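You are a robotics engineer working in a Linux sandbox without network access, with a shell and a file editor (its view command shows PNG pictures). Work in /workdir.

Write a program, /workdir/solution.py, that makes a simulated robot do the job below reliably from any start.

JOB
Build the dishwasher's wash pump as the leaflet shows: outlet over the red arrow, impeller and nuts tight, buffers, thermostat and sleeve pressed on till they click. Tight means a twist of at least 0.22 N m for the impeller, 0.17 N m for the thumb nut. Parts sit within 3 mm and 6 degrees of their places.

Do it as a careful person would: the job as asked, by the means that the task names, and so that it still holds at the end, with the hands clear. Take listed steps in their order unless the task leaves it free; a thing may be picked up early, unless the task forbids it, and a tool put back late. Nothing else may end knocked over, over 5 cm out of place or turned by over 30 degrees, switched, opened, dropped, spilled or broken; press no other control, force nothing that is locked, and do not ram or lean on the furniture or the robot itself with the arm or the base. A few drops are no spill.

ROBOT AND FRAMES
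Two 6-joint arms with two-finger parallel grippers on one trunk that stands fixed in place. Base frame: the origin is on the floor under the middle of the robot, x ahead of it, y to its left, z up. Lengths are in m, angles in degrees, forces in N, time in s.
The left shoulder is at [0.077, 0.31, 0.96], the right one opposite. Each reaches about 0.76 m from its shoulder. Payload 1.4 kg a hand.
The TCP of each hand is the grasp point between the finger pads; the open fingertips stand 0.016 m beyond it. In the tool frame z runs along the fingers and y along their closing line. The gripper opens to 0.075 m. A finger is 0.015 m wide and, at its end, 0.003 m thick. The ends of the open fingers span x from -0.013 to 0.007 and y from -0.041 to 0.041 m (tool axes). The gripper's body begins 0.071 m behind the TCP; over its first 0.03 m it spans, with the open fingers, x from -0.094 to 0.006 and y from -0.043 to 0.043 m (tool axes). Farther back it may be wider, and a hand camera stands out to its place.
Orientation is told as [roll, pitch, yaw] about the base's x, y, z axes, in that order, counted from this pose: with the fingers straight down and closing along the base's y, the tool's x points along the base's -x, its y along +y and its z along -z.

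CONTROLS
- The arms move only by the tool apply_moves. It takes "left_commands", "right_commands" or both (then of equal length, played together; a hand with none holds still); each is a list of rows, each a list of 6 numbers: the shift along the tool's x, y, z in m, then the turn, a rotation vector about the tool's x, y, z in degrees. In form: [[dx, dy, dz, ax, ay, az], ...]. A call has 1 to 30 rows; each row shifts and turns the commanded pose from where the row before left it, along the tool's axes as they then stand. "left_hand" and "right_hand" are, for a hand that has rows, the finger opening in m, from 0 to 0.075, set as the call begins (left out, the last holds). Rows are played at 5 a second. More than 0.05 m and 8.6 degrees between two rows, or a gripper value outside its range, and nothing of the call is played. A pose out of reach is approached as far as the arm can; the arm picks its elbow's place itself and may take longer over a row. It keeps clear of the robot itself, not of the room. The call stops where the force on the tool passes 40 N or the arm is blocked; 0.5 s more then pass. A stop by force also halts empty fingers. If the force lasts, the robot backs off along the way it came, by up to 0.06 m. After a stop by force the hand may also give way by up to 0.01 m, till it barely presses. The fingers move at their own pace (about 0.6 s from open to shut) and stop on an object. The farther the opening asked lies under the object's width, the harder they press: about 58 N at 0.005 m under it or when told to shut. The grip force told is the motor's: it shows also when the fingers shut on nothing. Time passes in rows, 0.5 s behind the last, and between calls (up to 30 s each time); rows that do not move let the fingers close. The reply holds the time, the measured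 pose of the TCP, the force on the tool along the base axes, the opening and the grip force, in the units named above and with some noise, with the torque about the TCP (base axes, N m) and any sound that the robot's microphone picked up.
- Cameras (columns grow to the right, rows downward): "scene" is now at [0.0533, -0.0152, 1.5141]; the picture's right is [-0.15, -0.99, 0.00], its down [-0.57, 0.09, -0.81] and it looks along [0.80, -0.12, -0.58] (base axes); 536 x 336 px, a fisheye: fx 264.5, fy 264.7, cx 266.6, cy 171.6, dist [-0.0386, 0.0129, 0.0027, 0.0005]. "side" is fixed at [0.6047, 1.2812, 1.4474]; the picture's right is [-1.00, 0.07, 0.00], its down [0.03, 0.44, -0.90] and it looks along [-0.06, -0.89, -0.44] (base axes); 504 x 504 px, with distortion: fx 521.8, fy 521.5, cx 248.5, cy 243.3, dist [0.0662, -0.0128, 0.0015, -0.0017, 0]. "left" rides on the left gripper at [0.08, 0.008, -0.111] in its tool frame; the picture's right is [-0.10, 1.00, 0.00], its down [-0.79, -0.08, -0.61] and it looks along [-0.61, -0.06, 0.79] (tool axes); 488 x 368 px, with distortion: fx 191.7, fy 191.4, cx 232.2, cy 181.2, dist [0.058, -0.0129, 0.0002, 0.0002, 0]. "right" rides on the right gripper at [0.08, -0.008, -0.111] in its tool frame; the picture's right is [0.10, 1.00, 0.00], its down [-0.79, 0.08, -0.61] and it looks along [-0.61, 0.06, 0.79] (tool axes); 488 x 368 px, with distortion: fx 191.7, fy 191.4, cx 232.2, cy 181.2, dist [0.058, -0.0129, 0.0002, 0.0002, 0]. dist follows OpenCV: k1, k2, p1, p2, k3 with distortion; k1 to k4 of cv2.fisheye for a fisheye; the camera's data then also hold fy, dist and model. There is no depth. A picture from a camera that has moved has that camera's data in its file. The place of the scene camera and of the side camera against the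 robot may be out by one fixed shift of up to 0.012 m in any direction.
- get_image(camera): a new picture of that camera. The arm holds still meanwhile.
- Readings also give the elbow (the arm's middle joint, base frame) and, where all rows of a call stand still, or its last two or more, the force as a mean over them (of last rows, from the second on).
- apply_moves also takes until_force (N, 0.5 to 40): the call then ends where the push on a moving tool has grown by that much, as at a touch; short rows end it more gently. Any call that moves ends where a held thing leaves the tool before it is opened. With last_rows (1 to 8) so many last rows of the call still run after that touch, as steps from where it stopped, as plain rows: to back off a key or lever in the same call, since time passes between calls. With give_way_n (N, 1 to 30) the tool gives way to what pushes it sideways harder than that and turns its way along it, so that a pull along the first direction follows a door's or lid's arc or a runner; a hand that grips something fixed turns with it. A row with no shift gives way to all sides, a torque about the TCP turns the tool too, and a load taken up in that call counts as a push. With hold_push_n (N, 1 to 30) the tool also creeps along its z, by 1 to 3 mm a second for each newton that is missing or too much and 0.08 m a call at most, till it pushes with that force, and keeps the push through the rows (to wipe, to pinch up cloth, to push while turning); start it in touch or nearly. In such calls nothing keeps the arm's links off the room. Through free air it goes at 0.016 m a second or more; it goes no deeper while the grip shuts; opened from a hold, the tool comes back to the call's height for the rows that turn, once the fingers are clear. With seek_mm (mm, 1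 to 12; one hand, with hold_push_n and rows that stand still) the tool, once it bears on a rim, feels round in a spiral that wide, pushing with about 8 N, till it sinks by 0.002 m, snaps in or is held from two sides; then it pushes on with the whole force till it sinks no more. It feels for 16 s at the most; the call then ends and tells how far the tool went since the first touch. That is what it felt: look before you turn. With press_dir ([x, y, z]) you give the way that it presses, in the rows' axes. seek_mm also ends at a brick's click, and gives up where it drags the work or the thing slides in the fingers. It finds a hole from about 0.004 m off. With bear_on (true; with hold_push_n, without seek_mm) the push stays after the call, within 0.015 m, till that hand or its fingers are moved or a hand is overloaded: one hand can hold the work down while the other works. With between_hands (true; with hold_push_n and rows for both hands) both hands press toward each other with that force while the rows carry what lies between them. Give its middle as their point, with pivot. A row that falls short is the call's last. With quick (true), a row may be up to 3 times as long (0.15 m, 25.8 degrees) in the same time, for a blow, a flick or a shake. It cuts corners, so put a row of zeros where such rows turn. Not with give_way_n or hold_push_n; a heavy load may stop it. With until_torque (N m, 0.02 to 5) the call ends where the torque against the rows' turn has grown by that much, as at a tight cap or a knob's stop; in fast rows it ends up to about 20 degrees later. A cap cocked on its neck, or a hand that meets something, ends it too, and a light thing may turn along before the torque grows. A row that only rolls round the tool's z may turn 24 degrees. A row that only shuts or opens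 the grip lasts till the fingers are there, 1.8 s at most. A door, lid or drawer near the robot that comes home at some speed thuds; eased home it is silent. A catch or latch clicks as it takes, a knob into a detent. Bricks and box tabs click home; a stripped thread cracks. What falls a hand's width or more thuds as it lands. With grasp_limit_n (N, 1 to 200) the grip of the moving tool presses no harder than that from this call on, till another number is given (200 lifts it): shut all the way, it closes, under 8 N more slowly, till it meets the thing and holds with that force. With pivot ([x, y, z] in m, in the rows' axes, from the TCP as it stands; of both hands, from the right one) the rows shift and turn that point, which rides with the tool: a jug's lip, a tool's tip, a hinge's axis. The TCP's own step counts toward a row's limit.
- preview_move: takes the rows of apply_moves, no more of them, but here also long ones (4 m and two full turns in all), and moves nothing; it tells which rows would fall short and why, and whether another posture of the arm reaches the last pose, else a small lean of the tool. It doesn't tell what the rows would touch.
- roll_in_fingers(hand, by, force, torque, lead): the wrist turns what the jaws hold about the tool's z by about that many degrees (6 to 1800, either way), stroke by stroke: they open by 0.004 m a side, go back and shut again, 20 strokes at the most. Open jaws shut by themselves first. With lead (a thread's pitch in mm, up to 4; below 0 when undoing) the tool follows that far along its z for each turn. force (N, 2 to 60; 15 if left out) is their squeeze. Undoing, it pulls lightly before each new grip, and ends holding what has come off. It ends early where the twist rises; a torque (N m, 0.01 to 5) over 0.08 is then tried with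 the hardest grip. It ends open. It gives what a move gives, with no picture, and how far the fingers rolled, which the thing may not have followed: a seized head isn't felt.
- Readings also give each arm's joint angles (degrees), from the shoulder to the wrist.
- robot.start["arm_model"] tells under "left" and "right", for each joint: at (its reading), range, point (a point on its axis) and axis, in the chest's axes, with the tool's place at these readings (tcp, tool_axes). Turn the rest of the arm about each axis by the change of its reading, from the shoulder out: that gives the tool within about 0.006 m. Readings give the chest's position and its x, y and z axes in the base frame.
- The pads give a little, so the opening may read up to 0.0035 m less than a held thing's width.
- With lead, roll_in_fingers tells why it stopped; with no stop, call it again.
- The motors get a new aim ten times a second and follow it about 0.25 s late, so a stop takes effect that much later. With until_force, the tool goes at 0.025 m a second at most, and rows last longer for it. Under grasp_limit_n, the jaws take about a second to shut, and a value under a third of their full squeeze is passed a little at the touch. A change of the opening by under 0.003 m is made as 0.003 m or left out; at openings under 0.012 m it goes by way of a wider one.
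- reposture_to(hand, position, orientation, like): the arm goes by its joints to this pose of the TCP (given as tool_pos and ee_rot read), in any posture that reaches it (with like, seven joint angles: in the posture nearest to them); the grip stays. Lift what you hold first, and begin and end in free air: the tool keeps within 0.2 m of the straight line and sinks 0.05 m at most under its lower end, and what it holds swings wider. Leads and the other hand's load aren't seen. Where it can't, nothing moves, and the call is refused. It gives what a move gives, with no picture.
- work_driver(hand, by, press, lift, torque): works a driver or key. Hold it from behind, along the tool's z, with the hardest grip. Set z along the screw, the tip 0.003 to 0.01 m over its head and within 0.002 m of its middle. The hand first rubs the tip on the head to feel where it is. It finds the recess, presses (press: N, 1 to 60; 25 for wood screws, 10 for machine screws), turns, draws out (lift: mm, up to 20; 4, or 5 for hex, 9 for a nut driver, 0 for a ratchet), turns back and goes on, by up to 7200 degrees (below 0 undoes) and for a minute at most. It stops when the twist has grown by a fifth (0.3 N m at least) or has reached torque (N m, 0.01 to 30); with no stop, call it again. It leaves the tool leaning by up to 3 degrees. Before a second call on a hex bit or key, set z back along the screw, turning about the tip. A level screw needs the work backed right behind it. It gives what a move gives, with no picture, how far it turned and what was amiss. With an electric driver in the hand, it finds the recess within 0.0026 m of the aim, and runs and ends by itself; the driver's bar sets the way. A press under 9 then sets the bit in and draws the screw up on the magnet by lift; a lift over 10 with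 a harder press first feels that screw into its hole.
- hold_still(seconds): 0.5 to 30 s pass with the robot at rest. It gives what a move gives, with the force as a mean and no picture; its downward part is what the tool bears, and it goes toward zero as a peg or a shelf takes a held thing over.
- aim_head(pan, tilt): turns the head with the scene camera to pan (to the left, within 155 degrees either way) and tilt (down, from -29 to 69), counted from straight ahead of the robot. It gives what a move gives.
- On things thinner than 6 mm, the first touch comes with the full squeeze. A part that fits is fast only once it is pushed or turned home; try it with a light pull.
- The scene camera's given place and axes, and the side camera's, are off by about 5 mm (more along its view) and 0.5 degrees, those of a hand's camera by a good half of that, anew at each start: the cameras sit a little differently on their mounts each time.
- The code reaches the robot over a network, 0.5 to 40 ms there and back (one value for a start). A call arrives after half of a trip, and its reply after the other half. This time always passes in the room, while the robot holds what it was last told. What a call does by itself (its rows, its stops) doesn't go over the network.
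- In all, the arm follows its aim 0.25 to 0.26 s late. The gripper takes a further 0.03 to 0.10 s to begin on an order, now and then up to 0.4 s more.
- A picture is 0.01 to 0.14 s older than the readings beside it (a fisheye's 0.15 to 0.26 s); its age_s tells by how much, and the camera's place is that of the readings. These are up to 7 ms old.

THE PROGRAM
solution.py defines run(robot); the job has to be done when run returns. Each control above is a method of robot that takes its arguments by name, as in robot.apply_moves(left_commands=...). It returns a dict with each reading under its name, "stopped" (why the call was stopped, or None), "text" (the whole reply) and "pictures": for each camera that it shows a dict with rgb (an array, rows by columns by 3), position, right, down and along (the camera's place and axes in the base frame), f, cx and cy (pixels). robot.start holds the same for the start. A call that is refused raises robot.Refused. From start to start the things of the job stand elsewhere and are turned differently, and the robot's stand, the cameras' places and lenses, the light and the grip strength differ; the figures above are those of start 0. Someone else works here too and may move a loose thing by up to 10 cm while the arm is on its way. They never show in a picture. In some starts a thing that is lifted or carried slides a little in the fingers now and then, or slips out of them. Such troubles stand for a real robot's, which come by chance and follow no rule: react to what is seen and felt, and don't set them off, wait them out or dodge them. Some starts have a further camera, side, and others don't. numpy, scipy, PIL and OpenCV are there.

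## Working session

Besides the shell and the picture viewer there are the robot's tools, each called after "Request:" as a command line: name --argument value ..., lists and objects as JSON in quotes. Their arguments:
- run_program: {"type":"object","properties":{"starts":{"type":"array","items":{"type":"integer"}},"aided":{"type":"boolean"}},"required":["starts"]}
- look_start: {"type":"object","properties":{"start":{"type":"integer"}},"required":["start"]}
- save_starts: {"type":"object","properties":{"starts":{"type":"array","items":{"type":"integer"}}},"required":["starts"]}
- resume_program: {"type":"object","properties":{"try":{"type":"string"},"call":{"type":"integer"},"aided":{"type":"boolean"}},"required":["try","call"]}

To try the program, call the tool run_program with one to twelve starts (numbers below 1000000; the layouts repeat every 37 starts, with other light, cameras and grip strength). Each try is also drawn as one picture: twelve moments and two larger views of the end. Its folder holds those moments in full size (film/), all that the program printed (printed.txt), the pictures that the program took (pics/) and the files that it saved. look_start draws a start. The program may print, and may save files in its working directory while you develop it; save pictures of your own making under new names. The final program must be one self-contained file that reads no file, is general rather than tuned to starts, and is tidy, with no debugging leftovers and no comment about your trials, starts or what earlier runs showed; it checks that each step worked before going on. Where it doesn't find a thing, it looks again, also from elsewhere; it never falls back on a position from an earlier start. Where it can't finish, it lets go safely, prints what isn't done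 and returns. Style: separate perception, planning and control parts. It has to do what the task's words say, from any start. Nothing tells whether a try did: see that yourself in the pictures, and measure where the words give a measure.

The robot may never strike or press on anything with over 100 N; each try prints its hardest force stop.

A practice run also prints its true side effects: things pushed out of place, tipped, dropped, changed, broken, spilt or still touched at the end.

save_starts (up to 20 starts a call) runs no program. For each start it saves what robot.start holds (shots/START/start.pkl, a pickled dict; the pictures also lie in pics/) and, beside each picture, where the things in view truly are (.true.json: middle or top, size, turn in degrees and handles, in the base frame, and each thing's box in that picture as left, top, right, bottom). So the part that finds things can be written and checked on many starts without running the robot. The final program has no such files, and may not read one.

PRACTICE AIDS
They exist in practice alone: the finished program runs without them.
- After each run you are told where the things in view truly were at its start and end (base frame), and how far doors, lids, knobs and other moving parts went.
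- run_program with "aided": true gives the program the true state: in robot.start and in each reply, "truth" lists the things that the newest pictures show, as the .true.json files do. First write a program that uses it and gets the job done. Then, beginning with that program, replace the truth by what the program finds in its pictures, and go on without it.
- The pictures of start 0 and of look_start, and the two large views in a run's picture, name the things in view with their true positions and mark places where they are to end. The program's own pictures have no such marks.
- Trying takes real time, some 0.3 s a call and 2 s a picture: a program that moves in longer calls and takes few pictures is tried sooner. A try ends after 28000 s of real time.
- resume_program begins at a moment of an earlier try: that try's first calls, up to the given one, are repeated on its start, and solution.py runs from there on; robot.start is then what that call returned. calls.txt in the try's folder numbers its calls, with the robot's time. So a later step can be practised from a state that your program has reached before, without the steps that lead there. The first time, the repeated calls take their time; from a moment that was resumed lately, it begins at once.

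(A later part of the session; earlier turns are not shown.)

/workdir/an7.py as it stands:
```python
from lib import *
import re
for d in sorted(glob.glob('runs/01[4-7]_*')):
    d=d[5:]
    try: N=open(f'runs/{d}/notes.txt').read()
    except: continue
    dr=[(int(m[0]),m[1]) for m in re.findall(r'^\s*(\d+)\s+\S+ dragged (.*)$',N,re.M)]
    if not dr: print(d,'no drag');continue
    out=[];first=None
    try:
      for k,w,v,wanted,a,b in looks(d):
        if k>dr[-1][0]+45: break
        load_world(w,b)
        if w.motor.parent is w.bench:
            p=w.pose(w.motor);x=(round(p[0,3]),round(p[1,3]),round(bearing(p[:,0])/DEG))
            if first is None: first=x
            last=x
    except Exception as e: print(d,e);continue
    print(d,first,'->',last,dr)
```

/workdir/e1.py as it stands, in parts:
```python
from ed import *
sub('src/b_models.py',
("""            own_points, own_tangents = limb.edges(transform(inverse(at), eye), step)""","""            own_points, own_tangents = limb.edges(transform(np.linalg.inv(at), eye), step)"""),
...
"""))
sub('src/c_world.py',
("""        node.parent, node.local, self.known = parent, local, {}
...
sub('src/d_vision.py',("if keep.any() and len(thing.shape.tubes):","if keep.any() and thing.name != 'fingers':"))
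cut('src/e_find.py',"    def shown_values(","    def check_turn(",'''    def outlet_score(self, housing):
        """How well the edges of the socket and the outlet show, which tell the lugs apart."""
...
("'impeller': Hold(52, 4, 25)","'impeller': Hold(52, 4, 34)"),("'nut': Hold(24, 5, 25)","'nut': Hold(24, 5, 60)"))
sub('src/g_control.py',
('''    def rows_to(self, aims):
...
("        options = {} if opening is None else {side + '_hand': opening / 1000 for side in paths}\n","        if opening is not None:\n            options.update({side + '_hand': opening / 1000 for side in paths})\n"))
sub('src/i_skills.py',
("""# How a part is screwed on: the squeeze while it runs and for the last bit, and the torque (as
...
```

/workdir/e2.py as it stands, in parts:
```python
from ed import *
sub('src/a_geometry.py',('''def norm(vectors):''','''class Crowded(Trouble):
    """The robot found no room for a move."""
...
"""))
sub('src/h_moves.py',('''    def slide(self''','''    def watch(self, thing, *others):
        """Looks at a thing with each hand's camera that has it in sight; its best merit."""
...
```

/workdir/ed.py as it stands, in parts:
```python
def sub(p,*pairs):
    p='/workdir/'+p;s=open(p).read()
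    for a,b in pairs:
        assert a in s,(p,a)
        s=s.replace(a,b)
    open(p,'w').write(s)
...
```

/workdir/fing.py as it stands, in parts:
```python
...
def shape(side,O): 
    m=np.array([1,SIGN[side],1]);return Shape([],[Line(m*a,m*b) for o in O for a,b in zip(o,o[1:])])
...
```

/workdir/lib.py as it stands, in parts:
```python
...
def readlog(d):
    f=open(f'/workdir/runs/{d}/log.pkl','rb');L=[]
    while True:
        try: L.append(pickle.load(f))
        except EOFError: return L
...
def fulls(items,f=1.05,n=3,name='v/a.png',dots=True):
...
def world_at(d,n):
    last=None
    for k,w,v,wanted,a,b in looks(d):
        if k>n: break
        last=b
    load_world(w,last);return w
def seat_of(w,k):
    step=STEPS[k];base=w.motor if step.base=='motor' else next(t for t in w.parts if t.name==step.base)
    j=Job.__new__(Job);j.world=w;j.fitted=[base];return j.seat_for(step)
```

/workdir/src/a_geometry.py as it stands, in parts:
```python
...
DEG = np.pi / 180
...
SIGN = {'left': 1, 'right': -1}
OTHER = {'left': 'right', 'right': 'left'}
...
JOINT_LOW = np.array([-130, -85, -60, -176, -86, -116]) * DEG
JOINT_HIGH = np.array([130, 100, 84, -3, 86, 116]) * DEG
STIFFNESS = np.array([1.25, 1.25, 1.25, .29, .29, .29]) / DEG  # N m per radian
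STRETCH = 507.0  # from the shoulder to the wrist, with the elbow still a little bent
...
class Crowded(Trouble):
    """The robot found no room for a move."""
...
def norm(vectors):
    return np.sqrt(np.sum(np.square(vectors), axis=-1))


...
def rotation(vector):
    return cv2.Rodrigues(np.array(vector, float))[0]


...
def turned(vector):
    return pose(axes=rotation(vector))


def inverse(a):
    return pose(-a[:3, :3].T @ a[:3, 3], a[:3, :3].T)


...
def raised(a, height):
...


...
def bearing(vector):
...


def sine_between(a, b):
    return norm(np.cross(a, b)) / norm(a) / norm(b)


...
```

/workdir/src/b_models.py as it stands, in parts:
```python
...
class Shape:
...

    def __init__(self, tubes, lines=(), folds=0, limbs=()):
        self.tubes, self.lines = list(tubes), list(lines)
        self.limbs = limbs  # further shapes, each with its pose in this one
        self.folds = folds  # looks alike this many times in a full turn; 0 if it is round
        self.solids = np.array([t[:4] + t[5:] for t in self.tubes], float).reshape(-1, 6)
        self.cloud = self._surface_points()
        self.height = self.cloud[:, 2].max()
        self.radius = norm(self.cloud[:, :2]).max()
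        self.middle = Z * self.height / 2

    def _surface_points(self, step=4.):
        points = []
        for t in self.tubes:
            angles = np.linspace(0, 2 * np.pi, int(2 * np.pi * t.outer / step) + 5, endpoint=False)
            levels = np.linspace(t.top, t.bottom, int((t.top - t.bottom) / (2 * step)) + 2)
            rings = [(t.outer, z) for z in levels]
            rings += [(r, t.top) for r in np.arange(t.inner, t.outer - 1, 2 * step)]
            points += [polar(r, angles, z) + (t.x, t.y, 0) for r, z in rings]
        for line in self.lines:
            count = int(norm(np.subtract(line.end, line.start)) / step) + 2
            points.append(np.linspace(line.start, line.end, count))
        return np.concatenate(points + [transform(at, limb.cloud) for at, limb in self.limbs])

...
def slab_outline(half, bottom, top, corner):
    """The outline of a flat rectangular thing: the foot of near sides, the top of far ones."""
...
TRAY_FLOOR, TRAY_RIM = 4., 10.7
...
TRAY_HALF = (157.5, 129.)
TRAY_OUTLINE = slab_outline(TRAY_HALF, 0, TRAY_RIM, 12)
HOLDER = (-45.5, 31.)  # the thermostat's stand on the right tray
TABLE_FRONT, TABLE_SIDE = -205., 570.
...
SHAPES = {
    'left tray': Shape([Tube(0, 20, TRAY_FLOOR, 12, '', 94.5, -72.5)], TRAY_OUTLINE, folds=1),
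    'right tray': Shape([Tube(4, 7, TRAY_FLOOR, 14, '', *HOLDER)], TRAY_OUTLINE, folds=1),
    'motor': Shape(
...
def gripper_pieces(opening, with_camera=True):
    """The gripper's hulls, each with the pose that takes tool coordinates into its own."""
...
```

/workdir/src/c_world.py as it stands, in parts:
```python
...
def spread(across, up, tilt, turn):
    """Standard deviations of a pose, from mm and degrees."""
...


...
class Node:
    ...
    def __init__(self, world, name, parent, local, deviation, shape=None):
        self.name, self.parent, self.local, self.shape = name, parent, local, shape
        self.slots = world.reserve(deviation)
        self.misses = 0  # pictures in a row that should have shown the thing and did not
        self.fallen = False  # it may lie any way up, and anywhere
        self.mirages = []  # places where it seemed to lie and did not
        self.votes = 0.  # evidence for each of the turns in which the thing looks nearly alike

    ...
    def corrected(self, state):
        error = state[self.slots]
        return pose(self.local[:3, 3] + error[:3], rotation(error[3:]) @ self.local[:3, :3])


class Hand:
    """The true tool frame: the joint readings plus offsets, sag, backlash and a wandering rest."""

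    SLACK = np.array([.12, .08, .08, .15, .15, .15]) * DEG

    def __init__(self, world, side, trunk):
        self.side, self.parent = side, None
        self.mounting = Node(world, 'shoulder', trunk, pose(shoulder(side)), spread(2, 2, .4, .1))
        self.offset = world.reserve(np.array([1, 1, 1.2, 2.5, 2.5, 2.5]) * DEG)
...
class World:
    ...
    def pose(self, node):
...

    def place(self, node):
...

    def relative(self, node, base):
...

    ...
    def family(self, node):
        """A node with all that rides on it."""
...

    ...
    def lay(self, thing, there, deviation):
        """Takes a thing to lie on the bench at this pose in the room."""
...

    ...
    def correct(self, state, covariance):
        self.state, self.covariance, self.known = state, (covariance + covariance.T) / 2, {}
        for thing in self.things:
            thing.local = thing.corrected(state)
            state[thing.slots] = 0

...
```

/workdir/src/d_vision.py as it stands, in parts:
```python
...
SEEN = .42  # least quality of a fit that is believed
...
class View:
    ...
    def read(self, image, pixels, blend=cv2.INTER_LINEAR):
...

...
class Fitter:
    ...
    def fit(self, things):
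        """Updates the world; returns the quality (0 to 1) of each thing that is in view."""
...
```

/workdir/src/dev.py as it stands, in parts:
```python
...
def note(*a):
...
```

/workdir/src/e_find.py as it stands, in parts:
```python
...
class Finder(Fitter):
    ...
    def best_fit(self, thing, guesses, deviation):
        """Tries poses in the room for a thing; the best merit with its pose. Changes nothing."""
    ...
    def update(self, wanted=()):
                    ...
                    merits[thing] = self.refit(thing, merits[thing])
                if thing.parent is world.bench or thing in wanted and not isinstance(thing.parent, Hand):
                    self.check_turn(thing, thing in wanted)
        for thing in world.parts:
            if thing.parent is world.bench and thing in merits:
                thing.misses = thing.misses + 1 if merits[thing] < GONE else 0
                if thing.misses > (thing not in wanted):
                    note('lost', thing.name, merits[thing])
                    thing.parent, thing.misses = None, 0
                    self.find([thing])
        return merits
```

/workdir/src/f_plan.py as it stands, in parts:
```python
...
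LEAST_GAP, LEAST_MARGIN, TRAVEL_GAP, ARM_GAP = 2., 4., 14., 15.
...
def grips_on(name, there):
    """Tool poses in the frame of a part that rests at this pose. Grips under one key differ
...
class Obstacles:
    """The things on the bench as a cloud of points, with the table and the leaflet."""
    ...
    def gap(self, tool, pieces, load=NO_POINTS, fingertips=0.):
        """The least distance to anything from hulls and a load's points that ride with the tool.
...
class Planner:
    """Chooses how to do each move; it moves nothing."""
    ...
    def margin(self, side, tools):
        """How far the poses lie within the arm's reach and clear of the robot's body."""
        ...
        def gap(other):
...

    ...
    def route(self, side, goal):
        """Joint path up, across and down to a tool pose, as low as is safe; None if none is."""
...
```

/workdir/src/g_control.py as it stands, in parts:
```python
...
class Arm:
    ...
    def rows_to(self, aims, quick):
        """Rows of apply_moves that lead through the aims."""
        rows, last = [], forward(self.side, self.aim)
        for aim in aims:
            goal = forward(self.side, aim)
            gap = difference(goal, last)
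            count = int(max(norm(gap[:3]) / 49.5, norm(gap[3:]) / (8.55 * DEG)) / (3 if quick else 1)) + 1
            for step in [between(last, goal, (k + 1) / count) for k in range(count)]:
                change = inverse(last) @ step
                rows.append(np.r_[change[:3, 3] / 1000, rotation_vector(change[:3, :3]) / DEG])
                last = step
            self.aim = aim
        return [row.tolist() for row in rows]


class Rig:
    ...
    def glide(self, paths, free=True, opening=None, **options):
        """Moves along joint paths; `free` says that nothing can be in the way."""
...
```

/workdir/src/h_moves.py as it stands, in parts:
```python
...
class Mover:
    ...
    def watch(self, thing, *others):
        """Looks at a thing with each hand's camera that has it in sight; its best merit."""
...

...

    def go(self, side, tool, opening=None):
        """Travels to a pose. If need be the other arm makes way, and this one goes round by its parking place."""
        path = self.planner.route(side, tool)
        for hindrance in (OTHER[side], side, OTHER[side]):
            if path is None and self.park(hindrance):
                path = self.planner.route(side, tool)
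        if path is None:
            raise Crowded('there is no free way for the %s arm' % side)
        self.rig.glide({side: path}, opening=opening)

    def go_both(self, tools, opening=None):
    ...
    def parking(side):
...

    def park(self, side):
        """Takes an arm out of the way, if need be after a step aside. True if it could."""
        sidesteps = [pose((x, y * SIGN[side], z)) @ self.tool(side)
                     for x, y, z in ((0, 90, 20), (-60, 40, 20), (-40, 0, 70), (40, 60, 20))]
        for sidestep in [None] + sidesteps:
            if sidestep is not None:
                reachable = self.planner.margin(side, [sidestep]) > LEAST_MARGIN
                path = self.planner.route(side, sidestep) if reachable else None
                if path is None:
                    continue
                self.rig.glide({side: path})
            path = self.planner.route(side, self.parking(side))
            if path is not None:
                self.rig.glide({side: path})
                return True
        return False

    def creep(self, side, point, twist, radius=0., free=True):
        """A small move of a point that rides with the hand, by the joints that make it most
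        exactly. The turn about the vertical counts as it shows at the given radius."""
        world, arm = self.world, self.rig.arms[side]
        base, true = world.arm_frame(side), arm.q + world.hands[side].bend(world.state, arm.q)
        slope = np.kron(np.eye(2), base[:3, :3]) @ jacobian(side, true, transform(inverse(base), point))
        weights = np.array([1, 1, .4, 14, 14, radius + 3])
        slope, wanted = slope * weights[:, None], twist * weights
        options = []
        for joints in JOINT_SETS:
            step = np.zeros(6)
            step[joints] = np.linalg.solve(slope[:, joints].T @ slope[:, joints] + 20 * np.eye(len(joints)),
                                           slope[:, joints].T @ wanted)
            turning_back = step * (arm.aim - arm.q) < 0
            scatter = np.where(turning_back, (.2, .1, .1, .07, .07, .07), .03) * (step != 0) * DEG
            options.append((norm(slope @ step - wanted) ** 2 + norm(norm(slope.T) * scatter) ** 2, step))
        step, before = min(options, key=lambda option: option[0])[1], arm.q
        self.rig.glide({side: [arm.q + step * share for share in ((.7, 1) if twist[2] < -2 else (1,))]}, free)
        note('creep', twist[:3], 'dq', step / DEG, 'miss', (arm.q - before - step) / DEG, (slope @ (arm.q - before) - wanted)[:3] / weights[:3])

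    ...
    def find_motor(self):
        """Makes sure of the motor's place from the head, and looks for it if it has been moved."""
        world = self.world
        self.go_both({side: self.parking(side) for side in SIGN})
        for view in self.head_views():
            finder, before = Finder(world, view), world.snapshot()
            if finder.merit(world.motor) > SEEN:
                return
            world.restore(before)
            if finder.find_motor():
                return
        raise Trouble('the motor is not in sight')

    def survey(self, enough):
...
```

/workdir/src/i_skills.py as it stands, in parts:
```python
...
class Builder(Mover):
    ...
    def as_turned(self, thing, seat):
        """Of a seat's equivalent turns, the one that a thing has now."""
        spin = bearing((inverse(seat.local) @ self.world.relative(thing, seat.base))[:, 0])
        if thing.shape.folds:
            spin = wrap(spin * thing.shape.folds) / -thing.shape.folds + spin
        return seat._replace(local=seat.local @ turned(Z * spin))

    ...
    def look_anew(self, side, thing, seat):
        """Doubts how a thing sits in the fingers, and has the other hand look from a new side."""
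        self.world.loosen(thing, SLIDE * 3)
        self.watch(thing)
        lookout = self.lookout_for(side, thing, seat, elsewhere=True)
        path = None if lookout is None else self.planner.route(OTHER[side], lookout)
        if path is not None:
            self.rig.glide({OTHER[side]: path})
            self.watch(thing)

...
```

```bash
cd /workdir; export OMP_NUM_THREADS=1 OPENBLAS_NUM_THREADS=1; cp -r src src_old5; cat an9.py; grep -h "gripped" runs/017_*/notes.txt runs/016_*/notes.txt | python -c "
import sys,collections,numpy as np
D=collections.defaultdict(list)
for l in sys.stdin:
    p=l.split();D[' '.join(p[3:-2])].append(float(p[-2]))
for k,v in D.items(): print(k,len(v),np.percentile(v,[0,2,10,50,90,98,100]).round(1))
"; grep -n "cut\|TROUBLE" runs/017_start44/notes.txt | head; grep -n "TROUBLE" runs/017_start57/notes.txt | awk '{$1=$2=$3="";print}' | uniq -c
```

```text
from lib import *
for n,k in ((94,1),(1618,17)):
    w=world_at('017_start57',n);P=Planner(w);seat=seat_of(w,k)
    print('bench',w.place(w.bench),bearing(w.pose(w.bench)[:,0])/DEG,'motor',w.place(w.motor),'seat',transform(w.pose(seat.base),seat.local[:3,3]))
    for t in w.parts:
        if t.name==STEPS[k].part and t.parent is w.bench:
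            print(t.name,w.place(t),t.local[:3,3],tilt_of(t.local)/DEG,bearing(w.pose(t)[:,2])/DEG,t.fallen)
            ob=Obstacles(w,[t]);picks=P.picks(t.name,w.pose(t),grips_on(t.name,w.pose(t)),ob)
            for p in picks: print('  pick',p.side,round(p.score,1),round(tilt_of(-p.grip)/DEG),round(tilt_of(-w.pose(t)@p.grip)/DEG),P.placing(p.side,t.name,p.grip,seat,ob)[0])
            t0=time.time();print('detour',P.detour(t,seat),time.time()-t0)
motor 12 [7.5 7.5 7.5 7.7 7.8 7.9 7.9]
buffer 31 [18.8 18.8 18.9 19.5 19.7 19.8 19.8]
capacitor 19 [26.5 26.5 26.7 26.9 27.1 27.3 27.3]
slinger 18 [12.5 12.6 12.9 13.4 21.3 21.6 21.7]
seal plate 11 [28.1 28.1 28.1 28.5 28.8 29.  29. ]
seal seat 15 [18.4 18.4 18.4 18.6 19.7 19.8 19.8]
spring seal 21 [20.2 20.2 20.3 21.2 21.8 21.9 21.9]
impeller 82 [50.5 50.6 50.7 50.9 51.1 51.2 51.2]
gasket 12 [0.  0.8 3.5 3.7 4.6 4.7 4.7]
heater tube 11 [70.9 70.9 71.1 71.4 71.6 71.6 71.6]
guide ring 14 [70.6 70.7 70.9 71.4 71.6 71.6 71.6]
housing 19 [28.6 28.6 28.6 28.8 29.3 29.5 29.5]
nut 547 [ 0.  23.  23.1 23.3 23.8 23.8 26.2]
thermostat 13 [12.5 12.5 12.7 12.7 13.3 13.5 13.5]
sleeve 14 [ 4.   4.   4.1  5.3 34.9 36.2 36.3]
clamp ring 9 [42.2 42.2 42.3 42.9 43.5 43.7 43.7]
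200: 183  217.6 cut stopped in row 2 (left hand): the force on the tool passed its limit at 40 N (the readings are from after the stop); the commanded pose is now the measured one []
201: 184  218.3 TROUBLE stopped in row 2 (left hand): the force on the tool passed its limit at 40 N (the readings are from after the stop); the commanded pose is now the measured one
401: 384  494.7 TROUBLE the slinger could not be taken up
475: 448  635.4 TROUBLE the slinger could not be taken up
497: 472  672.8 TROUBLE the slinger slipped out of the fingers
513: 490  709.6 TROUBLE the slinger is not where it seemed to be
524: 503  732.0 TROUBLE the slinger is not where it seemed to be
543: 525  768.7 TROUBLE the slinger is not where it seemed to be
552: 537  792.4 TROUBLE the slinger is not where it seemed to be
569: 556  820.0 TROUBLE the slinger is not where it seemed to be
     12    TROUBLE no hand can bring the buffer to its place
      1    stopped in row 4 (left hand): the held thing left the tool; the commanded pose is now the measured one
      1    stopped in row 6 (left hand): the held thing left the tool; the commanded pose is now the measured one
     12    no hand can bring the thermostat to its place
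```

```bash
cd /workdir; export OMP_NUM_THREADS=1 OPENBLAS_NUM_THREADS=1; sed -n 185,203p runs/017_start44/notes.txt | cut -c1-200; echo; grep -n "nut" runs/017_start59/notes.txt | grep -E "plan|gripped|in hand|TROUBLE|at grip|brought" | head -30 | cut -c1-160; python an9.py
```

```text
 166  201.5 down -0.07
 167  202.8 press 3.00 [-0.74  0.13  5.77] [-0.54 -0.17 -0.38] [-0.02  0.08 -0.04]
 168  203.7 eased [0.4 0.1 0. ]
 171  205.8 look left {capacitor:0.41}
 172  205.8 look right {capacitor:0.37}
 174  207.6 look left {capacitor:0.53}
 175  207.6 look right {capacitor:0.40}
 175  207.6 RESULT capacitor merit 0.53 [ 0.27 -0.49  0.53] [0.13 0.23 0.  ] z 8.83 
 175  207.6 STEP 3 slinger 376.46 36.38
 175  207.6 plan slinger left 18.59 motor lean 15.00
 177  212.3 look left {slinger:0.71}
 179  213.6 look left {slinger:0.51}
 180  214.7 creep [ 0.16 -0.91 -2.36] dq [ 0.    0.35  0.   -0.17  0.    0.97] miss [-0.02 -0.07  0.17 -0.32  0.04 -0.02] [ 0.35  0.31 -0.07]
 182  216.3 creep [ 0.54  0.2  -1.31] dq [ 0.    0.21  0.   -0.29  0.    0.28] miss [-0.   -0.15 -0.01  0.29  0.08  0.2 ] [-0.57 -0.42  0.93]
 182  216.3 at grip slinger [ 0.56  0.41 -0.94] [ 0.36 -0.09 -1.83]
 183  217.6 cut stopped in row 2 (left hand): the force on the tool passed its limit at 40 N (the readings are from after the stop); the commanded pose is now the measured one []
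 184  218.3 TROUBLE stopped in row 2 (left hand): the force on the tool passed its limit at 40 N (the readings are from after the stop); the commanded pose is now the measured one
 189  226.6 plan slinger left 18.62 motor lean 15.00
 190  229.7 SOUND heard thud, thud, thud

882: 680  753.7 plan nut left 13.65 motor lean 29.00
892: 693  776.0 at grip nut [-1.3   0.02 -0.99] [ 1.2   0.21 -2.46]
893: 694  777.1 gripped nut 23.40 57.70
904: 707  800.0 plan nut left 13.40 motor lean 29.00
919: 717  830.2 TROUBLE no hand can bring the nut to its place
926: 727  855.2 plan nut left 12.29 motor lean 22.00
933: 735  873.4 plan nut left 15.41 motor lean 22.00
937: 739  885.9 plan nut left 12.93 motor lean 22.00
945: 746  897.7 plan nut left 15.41 motor lean 22.00
949: 750  910.1 TROUBLE no hand can bring the nut to its place
950: 754  947.7 TROUBLE no hand can bring the nut to its place
951: 758  978.8 TROUBLE no hand can bring the nut to its place
952: 762 1010.7 TROUBLE no hand can bring the nut to its place
953: 766 1042.5 TROUBLE no hand can bring the nut to its place
954: 770 1074.1 TROUBLE no hand can bring the nut to its place
955: 774 1105.3 TROUBLE no hand can bring the nut to its place
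956: 778 1136.4 TROUBLE no hand can bring the nut to its place
957: 782 1168.2 TROUBLE no hand can bring the nut to its place
958: 786 1199.8 TROUBLE no hand can bring the nut to its place
961: 790 1227.4 TROUBLE no hand can bring the nut to its place
962: 794 1252.5 TROUBLE no hand can bring the nut to its place
963: 798 1278.7 TROUBLE no hand can bring the nut to its place
964: 802 1304.5 TROUBLE no hand can bring the nut to its place
965: 806 1330.8 TROUBLE no hand can bring the nut to its place
966: 810 1356.8 TROUBLE no hand can bring the nut to its place
967: 814 1383.0 TROUBLE no hand can bring the nut to its place
968: 818 1410.2 TROUBLE no hand can bring the nut to its place
969: 822 1436.9 TROUBLE no hand can bring the nut to its place
970: 826 1464.6 TROUBLE no hand can bring the nut to its place
971: 830 1493.0 TROUBLE no hand can bring the nut to its place
bench [572.6   77.96 740.  ] 1.1189335425784794 motor [474.75  37.56 740.01] seat [412.76 116.34 748.32]
buffer [722.66 -88.64 747.99] [ 146.78 -169.5     7.99] 18.56209947089907 -71.387379287867 False
detour None 1.1463792324066162
bench [570.97  93.16 740.  ] 2.4095268745905316 motor [473.83  50.24 740.21] seat [440.37  45.2  864.09]
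thermostat [ 506.16 -167.39  750.84] [ -75.7  -257.59   10.84] 90.52644415422705 -39.36759739777637 False
detour None 1.8014273643493652
```

```bash
cd /workdir; export OMP_NUM_THREADS=1 OPENBLAS_NUM_THREADS=1; sed -n 882,925p runs/017_start59/notes.txt | cut -c1-220; cat > an11.py <<'E'
from lib import *
L=readlog('017_start59')
for n in range(692,703):
    name,kw,r=L[n]
    if name!='get_image': print(n,name,r['left_tool_pos'],r['left_ft_force'],r['left_torque'],r['left_grip_width'],r.get('heard'))
fulls([('017_start59',[682,684,688,690,697,698,699,700,701,702])],f=1.0,n=3)
E
python an11.py
```

```text
 680  753.7 plan nut left 13.65 motor lean 29.00
 683  767.8 look left {nut:0.36}
 685  769.3 look left {nut:0.31}
 686  770.2 creep [-1.41 -0.8  -1.71] dq [ 0.    0.18  0.   -0.09  0.    2.01] miss [-0.08  0.26  0.01 -0.01  0.12  0.07] [-0.77  0.59 -2.39]
 687  771.0 creep [ 0.75 -0.66  2.36] dq [ 0.   -0.27  0.    0.    0.   -0.38] miss [ 0.02  0.11  0.1   0.02  0.11 -0.4 ] [ 0.1   1.46 -1.36]
 688  771.7 creep [-0.02 -1.62  1.77] dq [ 0.   -0.19  0.   -0.14  0.    1.06] miss [-0.03  0.26 -0.01  0.05 -0.04  0.06] [-0.89  0.69 -2.41]
 690  773.6 creep [-1.11  2.89 -7.18] dq [ 0.    0.8   0.    0.    0.   -0.65] miss [ 0.05 -0.6  -0.1   0.29 -0.07  0.35] [ 0.73 -1.4   5.51]
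 691  774.5 creep [ -1.32   1.5  -10.37] dq [ 0.    0.    2.49 -2.75  0.    0.54] miss [ 0.04  0.75 -0.88  0.73 -0.01 -0.02] [-0.19  0.98 -3.02]
 692  775.3 creep [ 1.04 -2.48  8.08] dq [ 0.   -0.99  0.2   0.    0.    0.43] miss [-0.06  0.69  0.02 -0.38  0.01  0.08] [-0.95  0.64 -6.11]
 693  776.0 creep [ 1.75  0.16 10.67] dq [ 0.   -1.64  0.91  0.    0.54  0.  ] miss [ 0.02  0.62 -0.32 -0.2   0.08  0.12] [ 0.56 -0.11 -3.91]
 693  776.0 at grip nut [-1.3   0.02 -0.99] [ 1.2   0.21 -2.46]
 694  777.1 gripped nut 23.40 57.70
 695  778.3 astray left [-0.1  -3.35  0.11 -0.6   0.56 -0.59]
 698  780.0 lost nut 0.26
 698  780.0 look left {nut:0.36}
 698  780.0 in hand [ 1.13 -0.1   0.73] [1.28 3.72 1.44]
 699  785.4 cut stopped in row 13 (left hand): the held thing left the tool; the commanded pose is now the measured one []
 700  786.2 TROUBLE stopped in row 13 (left hand): the held thing left the tool; the commanded pose is now the measured one
 703  789.9 look left {}
 703  789.9 on seat nut 0.12
 703  789.9 search nut [[ -0.    -0.    -1.  ]
 [552.76  63.75 754.  ]] 
 707  800.0 plan nut left 13.40 motor lean 29.00
 709  808.1 lost thermostat 0.03
 709  808.1 lost nut 0.07
 709  808.1 look left {nut:0.07}
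 710  808.1 lost sleeve 0.07
 710  808.1 lost clamp ring 0.10
 710  808.1 look left {}
 712  814.2 look left {}
 712  814.2 rests nut [(np.float64(0.42), 1, -106), (np.float64(0.31), 90, 180), (np.float64(0.24), 90, -9), (np.float64(0.19), 180, 75)]
 714  819.6 look left {}
 714  819.6 rests nut [(np.float64(0.73), 90, 176), (np.float64(0.62), 180, 24), (np.float64(0.58), 1, -106), (np.float64(0.52), 90, -9)]
 717  830.2 look right {}
 717  830.2 rests nut [(np.float64(1.02), 90, 167), (np.float64(0.93), 180, 50), (np.float64(0.71), 90, -9), (np.float64(0.68), 1, -106)]
 717  830.2 examined nut [[ -0.97   0.25  -0.  ]
 [562.3   64.35 752.17]] 
 717  830.2 TROUBLE no hand can bring the nut to its place
 724  844.9 look left {}
 724  844.9 rests nut [(np.float64(0.38), 1, -22), (np.float64(0.36), 90, -42), (np.float64(0.32), 90, 139), (np.float64(0.3), 180, -160)]
 727  855.2 look right {}
 727  855.2 rests nut [(np.float64(0.72), 1, -65), (np.float64(0.68), 90, -36), (np.float64(0.63), 90, 145), (np.float64(0.41), 180, -160)]
 727  855.2 examined nut [[  0.    -0.01   1.  ]
 [545.95  63.58 739.84]] 
692 apply_moves [0.3538, -0.1497, 0.7635] [2.7, -4.4, -1.8] [0.01, -0.03, -0.01] 0.0355 None
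693 apply_moves [0.3559, -0.1495, 0.7701] [0.3, -1.7, -1.1] [0.0, 0.01, -0.04] 0.0355 None
694 apply_moves [0.3561, -0.1494, 0.771] [2.9, -4.4, 0.1] [0.05, 0.06, 0.01] 0.0234 None
695 apply_moves [0.354, -0.1441, 0.7863] [2.4, -4.0, -5.5] [-0.13, 0.17, 0.05] 0.0234 None
696 reposture_to [0.3523, -0.1438, 0.7841] [0.8, 0.3, -1.7] [-0.06, 0.16, 0.0] 0.0234 None
697 apply_moves [0.3517, -0.143, 0.7824] [3.0, -4.5, -5.5] [-0.1, 0.14, 0.03] 0.0234 None
699 apply_moves [0.4767, 0.089, 0.9028] [0.0, 0.1, 0.1] [-0.02, 0.01, -0.04] 0.0 None
700 reposture_to [0.4768, 0.0893, 0.9028] [-1.0, 0.2, 0.5] [-0.03, 0.01, -0.01] 0.0 None
701 apply_moves [0.4782, 0.0889, 0.9606] [-0.1, 0.5, -1.6] [-0.05, -0.03, 0.01] 0.0 None
702 apply_moves [0.4559, 0.104, 0.9451] [-0.1, -0.1, -0.5] [0.0, -0.02, 0.03] 0.0749 None
```

View /workdir/v/a.png

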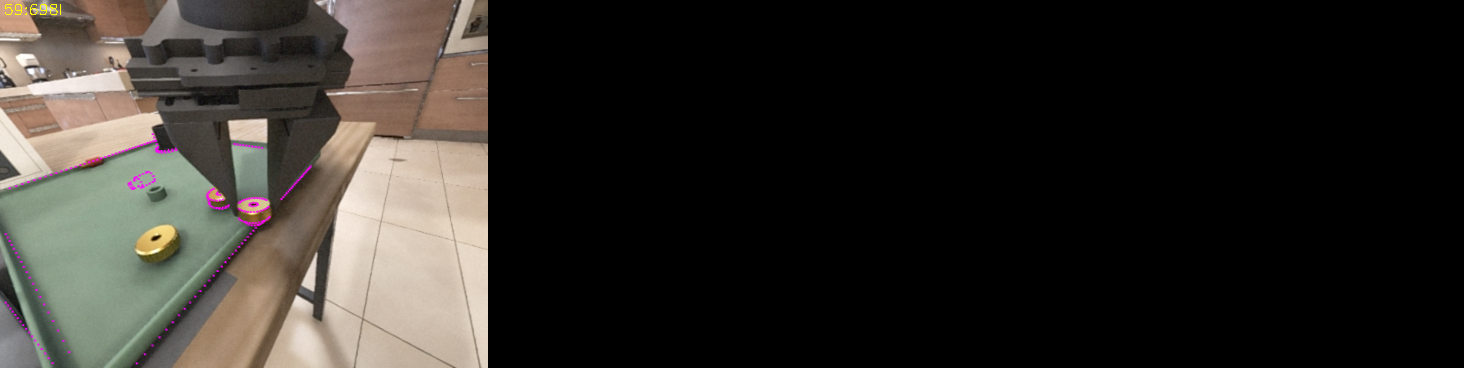

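```bash
cd /workdir; export OMP_NUM_THREADS=1 OPENBLAS_NUM_THREADS=1; cat > e3.py <<'E'
exec(open('/workdir/ed.py').read())
sub('src/a_geometry.py',
("STIFFNESS = np", """JOINT_ENDS = np.array([[-147, -87.4, -87.4, -177.4, -87.4, -117.4],
                       [147, 117.4, 84.4, -2.6, 87.4, 117.4]]) * DEG  # no aim may lie beyond
STIFFNESS = np"""),
("def sine_between(a, b):", '''def spin_between(a, b):
    """By how much pose b is turned against pose a, about the z axis of a."""
    return bearing((inverse(a) @ b)[:, 0])


def sine_between(a, b):'''))
sub('src/b_models.py',
("def __init__(self, tubes, lines=(), folds=0, limbs=()):", "def __init__(self, tubes, lines=(), folds=0, limbs=(), ridges=()):"),
("        self.limbs = limbs ", "        self.ridges = list(ridges)  # lines that are in the way, but aren't looked for\n        self.limbs = limbs "),
("        for line in self.lines:\n            count = int(norm(np.subtract(line.end, line.start)) / step) + 2",
 "        for line in self.lines + self.ridges:\n            count = int(norm(np.subtract(line.end, line.start)) / step) + 2"),
("HOLDER = (", """TRAY_RIDGES = [line for inset in (0, 2, 4)
               for line in slab_outline(np.subtract(TRAY_HALF, inset), TRAY_RIM - 3, TRAY_RIM + .5, 0)]
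HOLDER = ("""),
("TRAY_OUTLINE, folds=1),\n    'right tray'", "TRAY_OUTLINE, 1, ridges=TRAY_RIDGES),\n    'right tray'"),
("*HOLDER)], TRAY_OUTLINE, folds=1)", "*HOLDER)], TRAY_OUTLINE, 1, ridges=TRAY_RIDGES)"))
sub('src/c_world.py',
("        self.mirages = []", "        self.strayed = False  # it has been missed, and may not stand as it seems to\n        self.mirages = []"),
("""        error = state[self.slots]
        return pose(self.local[:3, 3] + error[:3], rotation(error[3:]) @ self.local[:3, :3])
""","""        shift, turn = state[self.slots].reshape(2, 3)
        return pose(self.local[:3, 3] + shift, rotation(turn) @ self.local[:3, :3])
"""),
("""            thing.local = thing.corrected(state)
""","""            before, thing.local = thing.local, thing.corrected(state)
            thing.unspin(before)
"""),
("class Hand:", '''XXHAND'''),
("\n\nXXHAND", '''
    def unspin(self, like):
        """A round thing's turn about its axis means nothing; it is taken over from another pose."""
        if not self.shape.folds:
            self.local = self.local @ turned(Z * spin_between(self.local, like))


class Hand:'''))
sub('src/e_find.py',
("thing.parent, thing.misses = None, 0", "thing.parent, thing.misses, thing.strayed = None, 0, True"),
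("""        world = self.world
        guesses = [world.pose(world.bench) @ pose((x, y, 0))
                   for x in range(-150, 91, 30) for y in range(-90, 91, 30)]
        self.RANGE = np.inf
        merit, there = self.best_fit(world.motor, guesses, spread(12, .05, .02, 5))
        note('motor', merit)
        if merit > SEEN:
            world.lay(world.motor, there, spread(5, .05, .02, 2))
            self.fit(world.family(world.motor))
        return merit > SEEN
""","""        world, self.RANGE = self.world, np.inf
        for turn in bearing(world.motor.local[:, 0]) + np.array([0, 18, -18, 36, -36]) * DEG:
            guesses = [world.pose(world.bench) @ pose((x, y, 0), rotation(Z * turn))
                       for x in range(-150, 91, 30) for y in range(-90, 91, 30)]
            merit, there = self.best_fit(world.motor, guesses, spread(12, .05, .02, 5))
            note('motor', merit)
            if merit > SEEN:
                world.lay(world.motor, there, spread(5, .05, .02, 2))
                self.fit(world.family(world.motor))
                return True
        return False
"""))
sub('src/g_control.py',
("        for aim in aims:\n            goal = forward", "        for aim in np.clip(aims, *JOINT_ENDS):\n            goal = forward"))
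sub('src/h_moves.py',
("""            turning_back = step""","""            step = np.clip(arm.q + step, np.minimum(JOINT_LOW, arm.q), np.maximum(JOINT_HIGH, arm.q)) - arm.q
            turning_back = step"""),
("""            if sidestep is not None:
                reachable = self.planner.margin(side, [sidestep]) > LEAST_MARGIN
                path = self.planner.route(side, sidestep) if reachable else None
                if path is None:
                    continue
                self.rig.glide({side: path})
            path = self.planner.route(side, self.parking(side))
            if path is not None:
                self.rig.glide({side: path})
                return True
        return False
""","""            with contextlib.suppress(Crowded):
                if sidestep is None or self.planner.margin(side, [sidestep]) > LEAST_MARGIN and self.travel(side, sidestep):
                    if self.travel(side, self.parking(side)):
                        return True
        return False
"""),
("""    def go(self, side, tool, opening=None):
        \"\"\"Travels to a pose. If need be the other arm makes way, and this one goes round by its parking place.\"\"\"
        path = self.planner.route(side, tool)
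        for hindrance in (OTHER[side], side, OTHER[side]):
            if path is None and self.park(hindrance):
                path = self.planner.route(side, tool)
        if path is None:
            raise Crowded('there is no free way for the %s arm' % side)
        self.rig.glide({side: path}, opening=opening)
""","""    def travel(self, side, tool, opening=None):
        \"\"\"Travels to a pose if there is a free way. True if there was.\"\"\"
        path = self.planner.route(side, tool)
        if path is not None:
            self.rig.glide({side: path}, opening=opening)
        return path is not None

    def go(self, side, tool, opening=None):
        \"\"\"Travels to a pose. If need be the other arm makes way, and this one goes round by its parking place.\"\"\"
        if not (self.travel(side, tool, opening) or any(
                self.park(hindrance) and self.travel(side, tool, opening)
                for hindrance in (OTHER[side], side, OTHER[side]))):
            raise Crowded('there is no free way for the %s arm' % side)
"""))
sub('src/i_skills.py',
("""        path = None if lookout is None else self.planner.route(OTHER[side], lookout)
        if path is not None:
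            self.rig.glide({OTHER[side]: path})
            self.watch(thing)""","""        if lookout is not None and self.travel(OTHER[side], lookout):
            self.watch(thing)"""),
("spin = bearing((inverse(seat.local) @ self.world.relative(thing, seat.base))[:, 0])","spin = spin_between(seat.local, self.world.relative(thing, seat.base))"))
E
python e3.py; cat > an12.py <<'E'
from lib import *
w=world_at('017_start57',1618);P=Planner(w);seat=seat_of(w,17)
t=[t for t in w.parts if t.name=='thermostat'][0];there=w.pose(t)
print(w.relative(t,w.trays[1])[:3],HOLDER)
ob=Obstacles(w,[t])
for room in (6,3.5,2.5):
  for dz in (0,-4,4):
    for (way,lean),grip in grips_on(t.name,there):
        tool=there@pose(Z*dz)@grip
        if lean in(-20,0,20,40): print(room,dz,way,lean,[round(P.margin(s,[tool,raised(tool,45)])) for s in SIGN],round(ob.gap(raised(tool,2.5),gripper_pieces(14+2*room),fingertips=8),1),round(ob.gap(raised(tool,2.5),gripper_pieces(14),fingertips=8),1))
E
python an12.py
```

```text
[[ -0.01   0.67   0.75 -70.96]
 [  0.01   0.75  -0.67  31.7 ]
 [ -1.     0.    -0.01  10.7 ]] (-45.5, 31.0)
6 0 1 -20 [-269, -36] -1.2 0.1
6 0 1 0 [-186, 14] -1.3 -0.1
6 0 1 20 [-96, 39] -1.1 0.1
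6 0 1 40 [-16, 49] -1.0 0.4
6 0 -1 -20 [-54, -4] -1.1 0.1
6 0 -1 0 [-94, -9] -1.2 -0.1
6 0 -1 20 [-184, -18] -1.2 0.1
6 0 -1 40 [-268, -38] -1.1 0.3
6 -4 1 -20 [-265, -33] -1.4 -0.1
6 -4 1 0 [-182, 15] -1.3 -0.1
6 -4 1 20 [-92, 39] -0.9 0.3
6 -4 1 40 [-13, 49] -0.6 0.7
6 -4 -1 -20 [-54, -3] -0.9 0.3
6 -4 -1 0 [-90, -9] -1.2 -0.1
6 -4 -1 20 [-180, -17] -1.0 -0.1
6 -4 -1 40 [-264, -35] -0.8 -0.1
6 4 1 -20 [-273, -38] -1.0 0.3
6 4 1 0 [-189, 11] -1.3 -0.1
6 4 1 20 [-100, 38] -1.0 -0.1
6 4 1 40 [-16, 50] -1.2 -0.0
6 4 -1 -20 [-54, -4] -1.3 -0.1
6 4 -1 0 [-98, -10] -1.3 -0.1
6 4 -1 20 [-188, -18] -1.0 0.3
6 4 -1 40 [-272, -41] -0.7 0.6
3.5 0 1 -20 [-269, -36] -0.5 0.1
3.5 0 1 0 [-186, 14] -0.7 -0.1
3.5 0 1 20 [-96, 39] -0.4 0.1
3.5 0 1 40 [-16, 49] -0.3 0.4
3.5 0 -1 -20 [-54, -4] -0.4 0.1
3.5 0 -1 0 [-94, -9] -0.7 -0.1
3.5 0 -1 20 [-184, -18] -0.5 0.1
3.5 0 -1 40 [-268, -38] -0.3 0.3
3.5 -4 1 -20 [-265, -33] -0.6 -0.1
3.5 -4 1 0 [-182, 15] -0.7 -0.1
3.5 -4 1 20 [-92, 39] -0.3 0.3
3.5 -4 1 40 [-13, 49] -0.3 0.7
3.5 -4 -1 -20 [-54, -3] -0.3 0.3
3.5 -4 -1 0 [-90, -9] -0.7 -0.1
3.5 -4 -1 20 [-180, -17] -0.6 -0.1
3.5 -4 -1 40 [-264, -35] -0.6 -0.1
3.5 4 1 -20 [-273, -38] -0.2 0.3
3.5 4 1 0 [-189, 11] -0.7 -0.1
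3.5 4 1 20 [-100, 38] -0.6 -0.1
3.5 4 1 40 [-16, 50] -0.5 -0.0
3.5 4 -1 -20 [-54, -4] -0.6 -0.1
3.5 4 -1 0 [-98, -10] -0.7 -0.1
3.5 4 -1 20 [-188, -18] -0.3 0.3
3.5 4 -1 40 [-272, -41] -0.2 0.6
2.5 0 1 -20 [-269, -36] -1.2 0.1
2.5 0 1 0 [-186, 14] -1.2 -0.1
2.5 0 1 20 [-96, 39] -1.3 0.1
2.5 0 1 40 [-16, 49] -1.2 0.4
2.5 0 -1 -20 [-54, -4] -1.3 0.1
2.5 0 -1 0 [-94, -9] -1.3 -0.1
2.5 0 -1 20 [-184, -18] -1.2 0.1
2.5 0 -1 40 [-268, -38] -1.2 0.3
2.5 -4 1 -20 [-265, -33] -1.2 -0.1
2.5 -4 1 0 [-182, 15] -1.3 -0.1
2.5 -4 1 20 [-92, 39] -1.1 0.3
2.5 -4 1 40 [-13, 49] -0.8 0.7
2.5 -4 -1 -20 [-54, -3] -1.1 0.3
2.5 -4 -1 0 [-90, -9] -1.3 -0.1
2.5 -4 -1 20 [-180, -17] -1.1 -0.1
2.5 -4 -1 40 [-264, -35] -0.9 -0.1
2.5 4 1 -20 [-273, -38] -1.2 0.3
2.5 4 1 0 [-189, 11] -1.2 -0.1
2.5 4 1 20 [-100, 38] -1.1 -0.1
2.5 4 1 40 [-16, 50] -0.8 -0.0
2.5 4 -1 -20 [-54, -4] -1.3 -0.1
2.5 4 -1 0 [-98, -10] -1.3 -0.1
2.5 4 -1 20 [-188, -18] -1.2 0.3
2.5 4 -1 40 [-272, -41] -0.9 0.6
```

```bash
cd /workdir; export OMP_NUM_THREADS=1 OPENBLAS_NUM_THREADS=1; python an7.py 2>&1 | tail -30; cat pl1.py; cat fake2.py | head -60
```

```text
014_start9 (571, 71, 0) -> (467, 34, 9) [(43, '118.00 118.19 14.67')]
015_start15 (576, -77, 0) -> (468, -39, -9) [(36, '123.99 124.05 15.44')]
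015_start2 (473, -25, 0) -> (403, -4, -1) [(30, '83.59 84.10 13.10')]
015_start22 (528, 108, -2) -> (414, 65, 5) [(66, '37.42 37.45 14.80')]
015_start7 (511, 118, 0) -> (401, 76, 5) [(41, '120.87 119.86 16.61')]
015_start9 (572, 72, 0) -> (459, 35, 11) [(36, '121.79 121.60 13.59')]
016_start0 no drag
016_start11 no drag
016_start12 no drag
016_start15 no drag
016_start2 no drag
016_start20 no drag
016_start29 no drag
016_start3 no drag
016_start35 no drag
016_start4 no drag
016_start7 no drag
016_start9 no drag
017_start38 (418, -77, 0) -> (389, -30, 3) [(37, '56.66 52.28 9.37')]
017_start43 (472, -85, 0) -> (398, -34, 1) [(29, '87.24 85.49 12.29')]
017_start44 (507, 124, 0) -> (409, 79, 10) [(38, '117.48 121.13 16.73')]
017_start46 (566, 70, 0) -> (464, 26, 8) [(54, '119.33 122.08 14.86')]
017_start47 (459, -29, 0) -> (398, 9, 0) [(38, '90.56 89.11 13.59')]
017_start51 (464, -56, -1) -> (401, -5, 2) [(51, '86.49 89.60 12.26')]
017_start53 (519, 2, -2) -> (418, 21, 1) [(59, '117.35 119.58 14.94')]
017_start57 (568, 51, -2) -> (475, 35, 7) [(43, '119.44 123.03 14.81')]
017_start59 (533, 111, -1) -> (420, 77, 5) [(41, '121.48 120.98 15.81')]
017_start60 (516, 48, -3) -> (421, 28, 3) [(39, '118.40 117.17 15.61')]
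017_start68 (468, -31, 0) -> (401, 0, -4) [(82, '90.26 92.06 12.72')]
017_start70 (571, 123, 0) -> (456, 78, 0) [(36, '122.54 122.83 13.79')]
from lib import *
def virtual(m,shift):
    w=World(start(0));
    for s in SIGN: w.joints_moved(s,solve_joints(s,pose((250,600*SIGN[s],1000),hand_axes(40*DEG*SIGN[s],15*DEG)))[0],np.zeros(6),75)
    w.put(w.bench,None,pose((*m,740)),np.zeros(6))
    for t in w.trays: w.put(t,w.bench,pose(TRAYS[t.name]),np.zeros(6))
    w.put(w.motor,w.bench,pose((*shift,0)),np.zeros(6))
    N={'buffer':[(-50,-310),(-125,-390)],'capacitor':[(-52,-202)],'slinger':[(-125,380)],'seal plate':[(68,345)],'seal seat':[(-125,330)],'spring seal':[(-125,278)],'impeller':[(-112,210)],'gasket':[(88,218)],'heater tube':[(-47,360)],'guide ring':[(-32,255)],'housing':[(68,-240.5)],'nut':[(-125,-220),(-125,-270),(-96,-485)],'sleeve':[(98,-378)],'thermostat':[(-22,-254)],'clamp ring':[(18,-375)]}
    for t in w.parts:
        w.put(t,w.bench,pose((*N[t.name].pop(),4))@(resting_ways(t.name)[0][2 if t.name=='thermostat' else 0]),np.zeros(6))
    return w
S=[('buffer',(*PINS[0],8.3),(12.4,),0),('buffer',(*PINS[1],8.3),(12.4,),0),('capacitor',(*CUP,8.3),(22,),0),('slinger',(0,0,52),(51,),0),('seal plate',(0,0,62),(66,),0),('seal seat',(0,0,66.5),(36,),0),('spring seal',(0,0,78.5),(25,),0),('impeller',(0,0,92),(11,),-90),('gasket',(0,0,76.5),(30,),0),('heater tube',(0,0,66.5),(40,),0),('guide ring',(0,0,94.5),(15,),0),('housing',(0,0,70.5),(45,),0)]+[('nut',(*p,118),(10,),-90) for p in STUDS]+[('thermostat',(*SOCKET,123.6),(9,),0),('sleeve',(0,0,118),(27,),0),('clamp ring',(0,0,122),(36,),0)]
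if __name__=='__main__':
  for m,sh in eval(sys.argv[1]):
    w=virtual(m,sh);P=Planner(w);out=[];t0=time.time()
    for n,p,g,tw in S:
        t=[t for t in w.parts if t.name==n and t.parent is w.bench][0];seat=Seat(w.motor,pose(p),g,tw*DEG)
        pl=P.transfer(t,w.pose(t),seat);txt=n[:6]+':'
        if not pl:
            d=P.detour(t,seat)
            if d:
                w.put(t,w.bench,d.seat.local,np.zeros(6));pl=P.transfer(t,w.pose(t),seat);txt+=f'via({d.side[0]},{w.place(t)[0]:.0f},{w.place(t)[1]:.0f})'
        if pl:
            T=w.pose(w.motor)@pl.seat.local@pl.grip;txt+=f'{pl.side[0]} s{pl.score:.0f} l{np.arccos(-T[2,2])/DEG:.0f} h{bearing(T[:3,1])/DEG-90:.0f}'
        else: txt+='NONE'
        out.append(txt);w.put(t,w.motor,pose(p),np.zeros(6))
    print(m,sh,round(time.time()-t0),' | '.join(out),flush=True)
# kinematic stand-in: no pictures, no contacts
from lib import *
import lib,pl1
class Fake:
    class Refused(Exception): pass
    def __init__(s):
        s.start=start(0);s.q={h:reported_joints(s.start,h) for h in SIGN};s.cmd={h:forward(h,s.q[h]) for h in SIGN};s.o={h:75 for h in SIGN};s.t=0;s.want=20;s.pics=0
    def reply(s):
        r={'stopped':None,'text':'','clock':s.t}
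        for h,g in SIGN.items():
            T=forward(h,s.q[h]);q=s.q[h]/DEG
            r.update({h+'_tool_pos':T[:3,3]/1000,h+'_ee_rot':Rotation.from_matrix(T[:3,:3]@FINGERS_DOWN).as_euler('xyz',degrees=True),h+'_joint angles':[-g*q[0],q[1],0,q[2]+90,q[3]+90,g*q[4]+90,g*q[5]],h+'_grip_width':s.o[h]/1000,h+'_finger_force':0,h+'_ft_force':[0,0,0],h+'_torque':[0,0,.4]})
        return r
    def apply_moves(s,**k):
        n=0
        for h in SIGN:
            for row in k.get(h+'_commands',[]):
                s.cmd[h]=s.cmd[h]@pose(np.array(row[:3])*1000,rotation(np.array(row[3:])*DEG));a=solve_joints(h,s.cmd[h])[0];s.q[h]=np.clip(s.q[h],a-FRICTION,a+FRICTION);n=len(k[h+'_commands'])
            if h+'_hand' in k: s.o[h]=k[h+'_hand']*1000 or s.want
        s.t+=n*.2+.5;return s.reply()
    def get_image(s,**k): return {"pictures":s.start["pictures"]}
    def reposture_to(s,hand,**k): s.cmd[hand]=forward(hand,s.q[hand]);return s.reply()
    def hold_still(s,**k): return s.reply()
def setup(G,m,sh):
    R=Fake();M=G['Mover'];th=G['Builder'].take_hold
    def find_bench(self):
        v=pl1.virtual(m,sh);w=self.world;load_world(w,dump_world(v));w.covariance*=1e-4;w.covariance+=np.eye(len(w.state))*1e-10
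        for h in SIGN: R.q[h]=w.hands[h].q;R.cmd[h]=forward(h,R.q[h]);self.rig.arms[h].aim=R.q[h]
        self.rig.take(R.reply())
    def look(self,side,*wanted,seek=False): R.pics+=1;return {t:.7 for t in wanted}
    def take(self,side,thing): h=lib.hold_for(thing.name,self.world.pose(thing));R.want=h.width;R.turns=getattr(R,'turns',0)+1;return th(self,side,thing)
    pr=G['Builder'].press
    def press(self,side,point,most,*a):
        t=self.tool(side);pr(self,side,point,4);self.rig.clicks+=most>30;self.slide(side,t)
    lg=G['Builder'].let_go
    def let_go(self,side,thing,seat):
        lg(self,side,thing,seat)
        if seat.gate: thing.local=self.as_turned(thing,seat).local;self.world.known={}
    pk=G['Builder'].pick
    def pick(self,*a): R.t0=getattr(R,'turns',0);return pk(self,*a)
    G['Builder'].pick=pick;G['Builder'].press=press;G['Builder'].let_go=let_go;G['Rig'].twist=lambda self,side:.45*(R.turns-getattr(R,'t0',0)>2);M.find_motor=lambda self:None
    M.search=lambda self,*a:None;M.examine=lambda self,t:None
    M.find_bench=find_bench;M.look=look;G['Builder'].take_hold=take
    return R
if __name__=='__main__':
    exec(open(sys.argv[1]).read(),lib.__dict__);R=setup(lib.__dict__,eval(sys.argv[2]),(0,0));os.chdir('/workdir/tmp/b/start999');lib.run(R);print(R.t,R.pics)
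```

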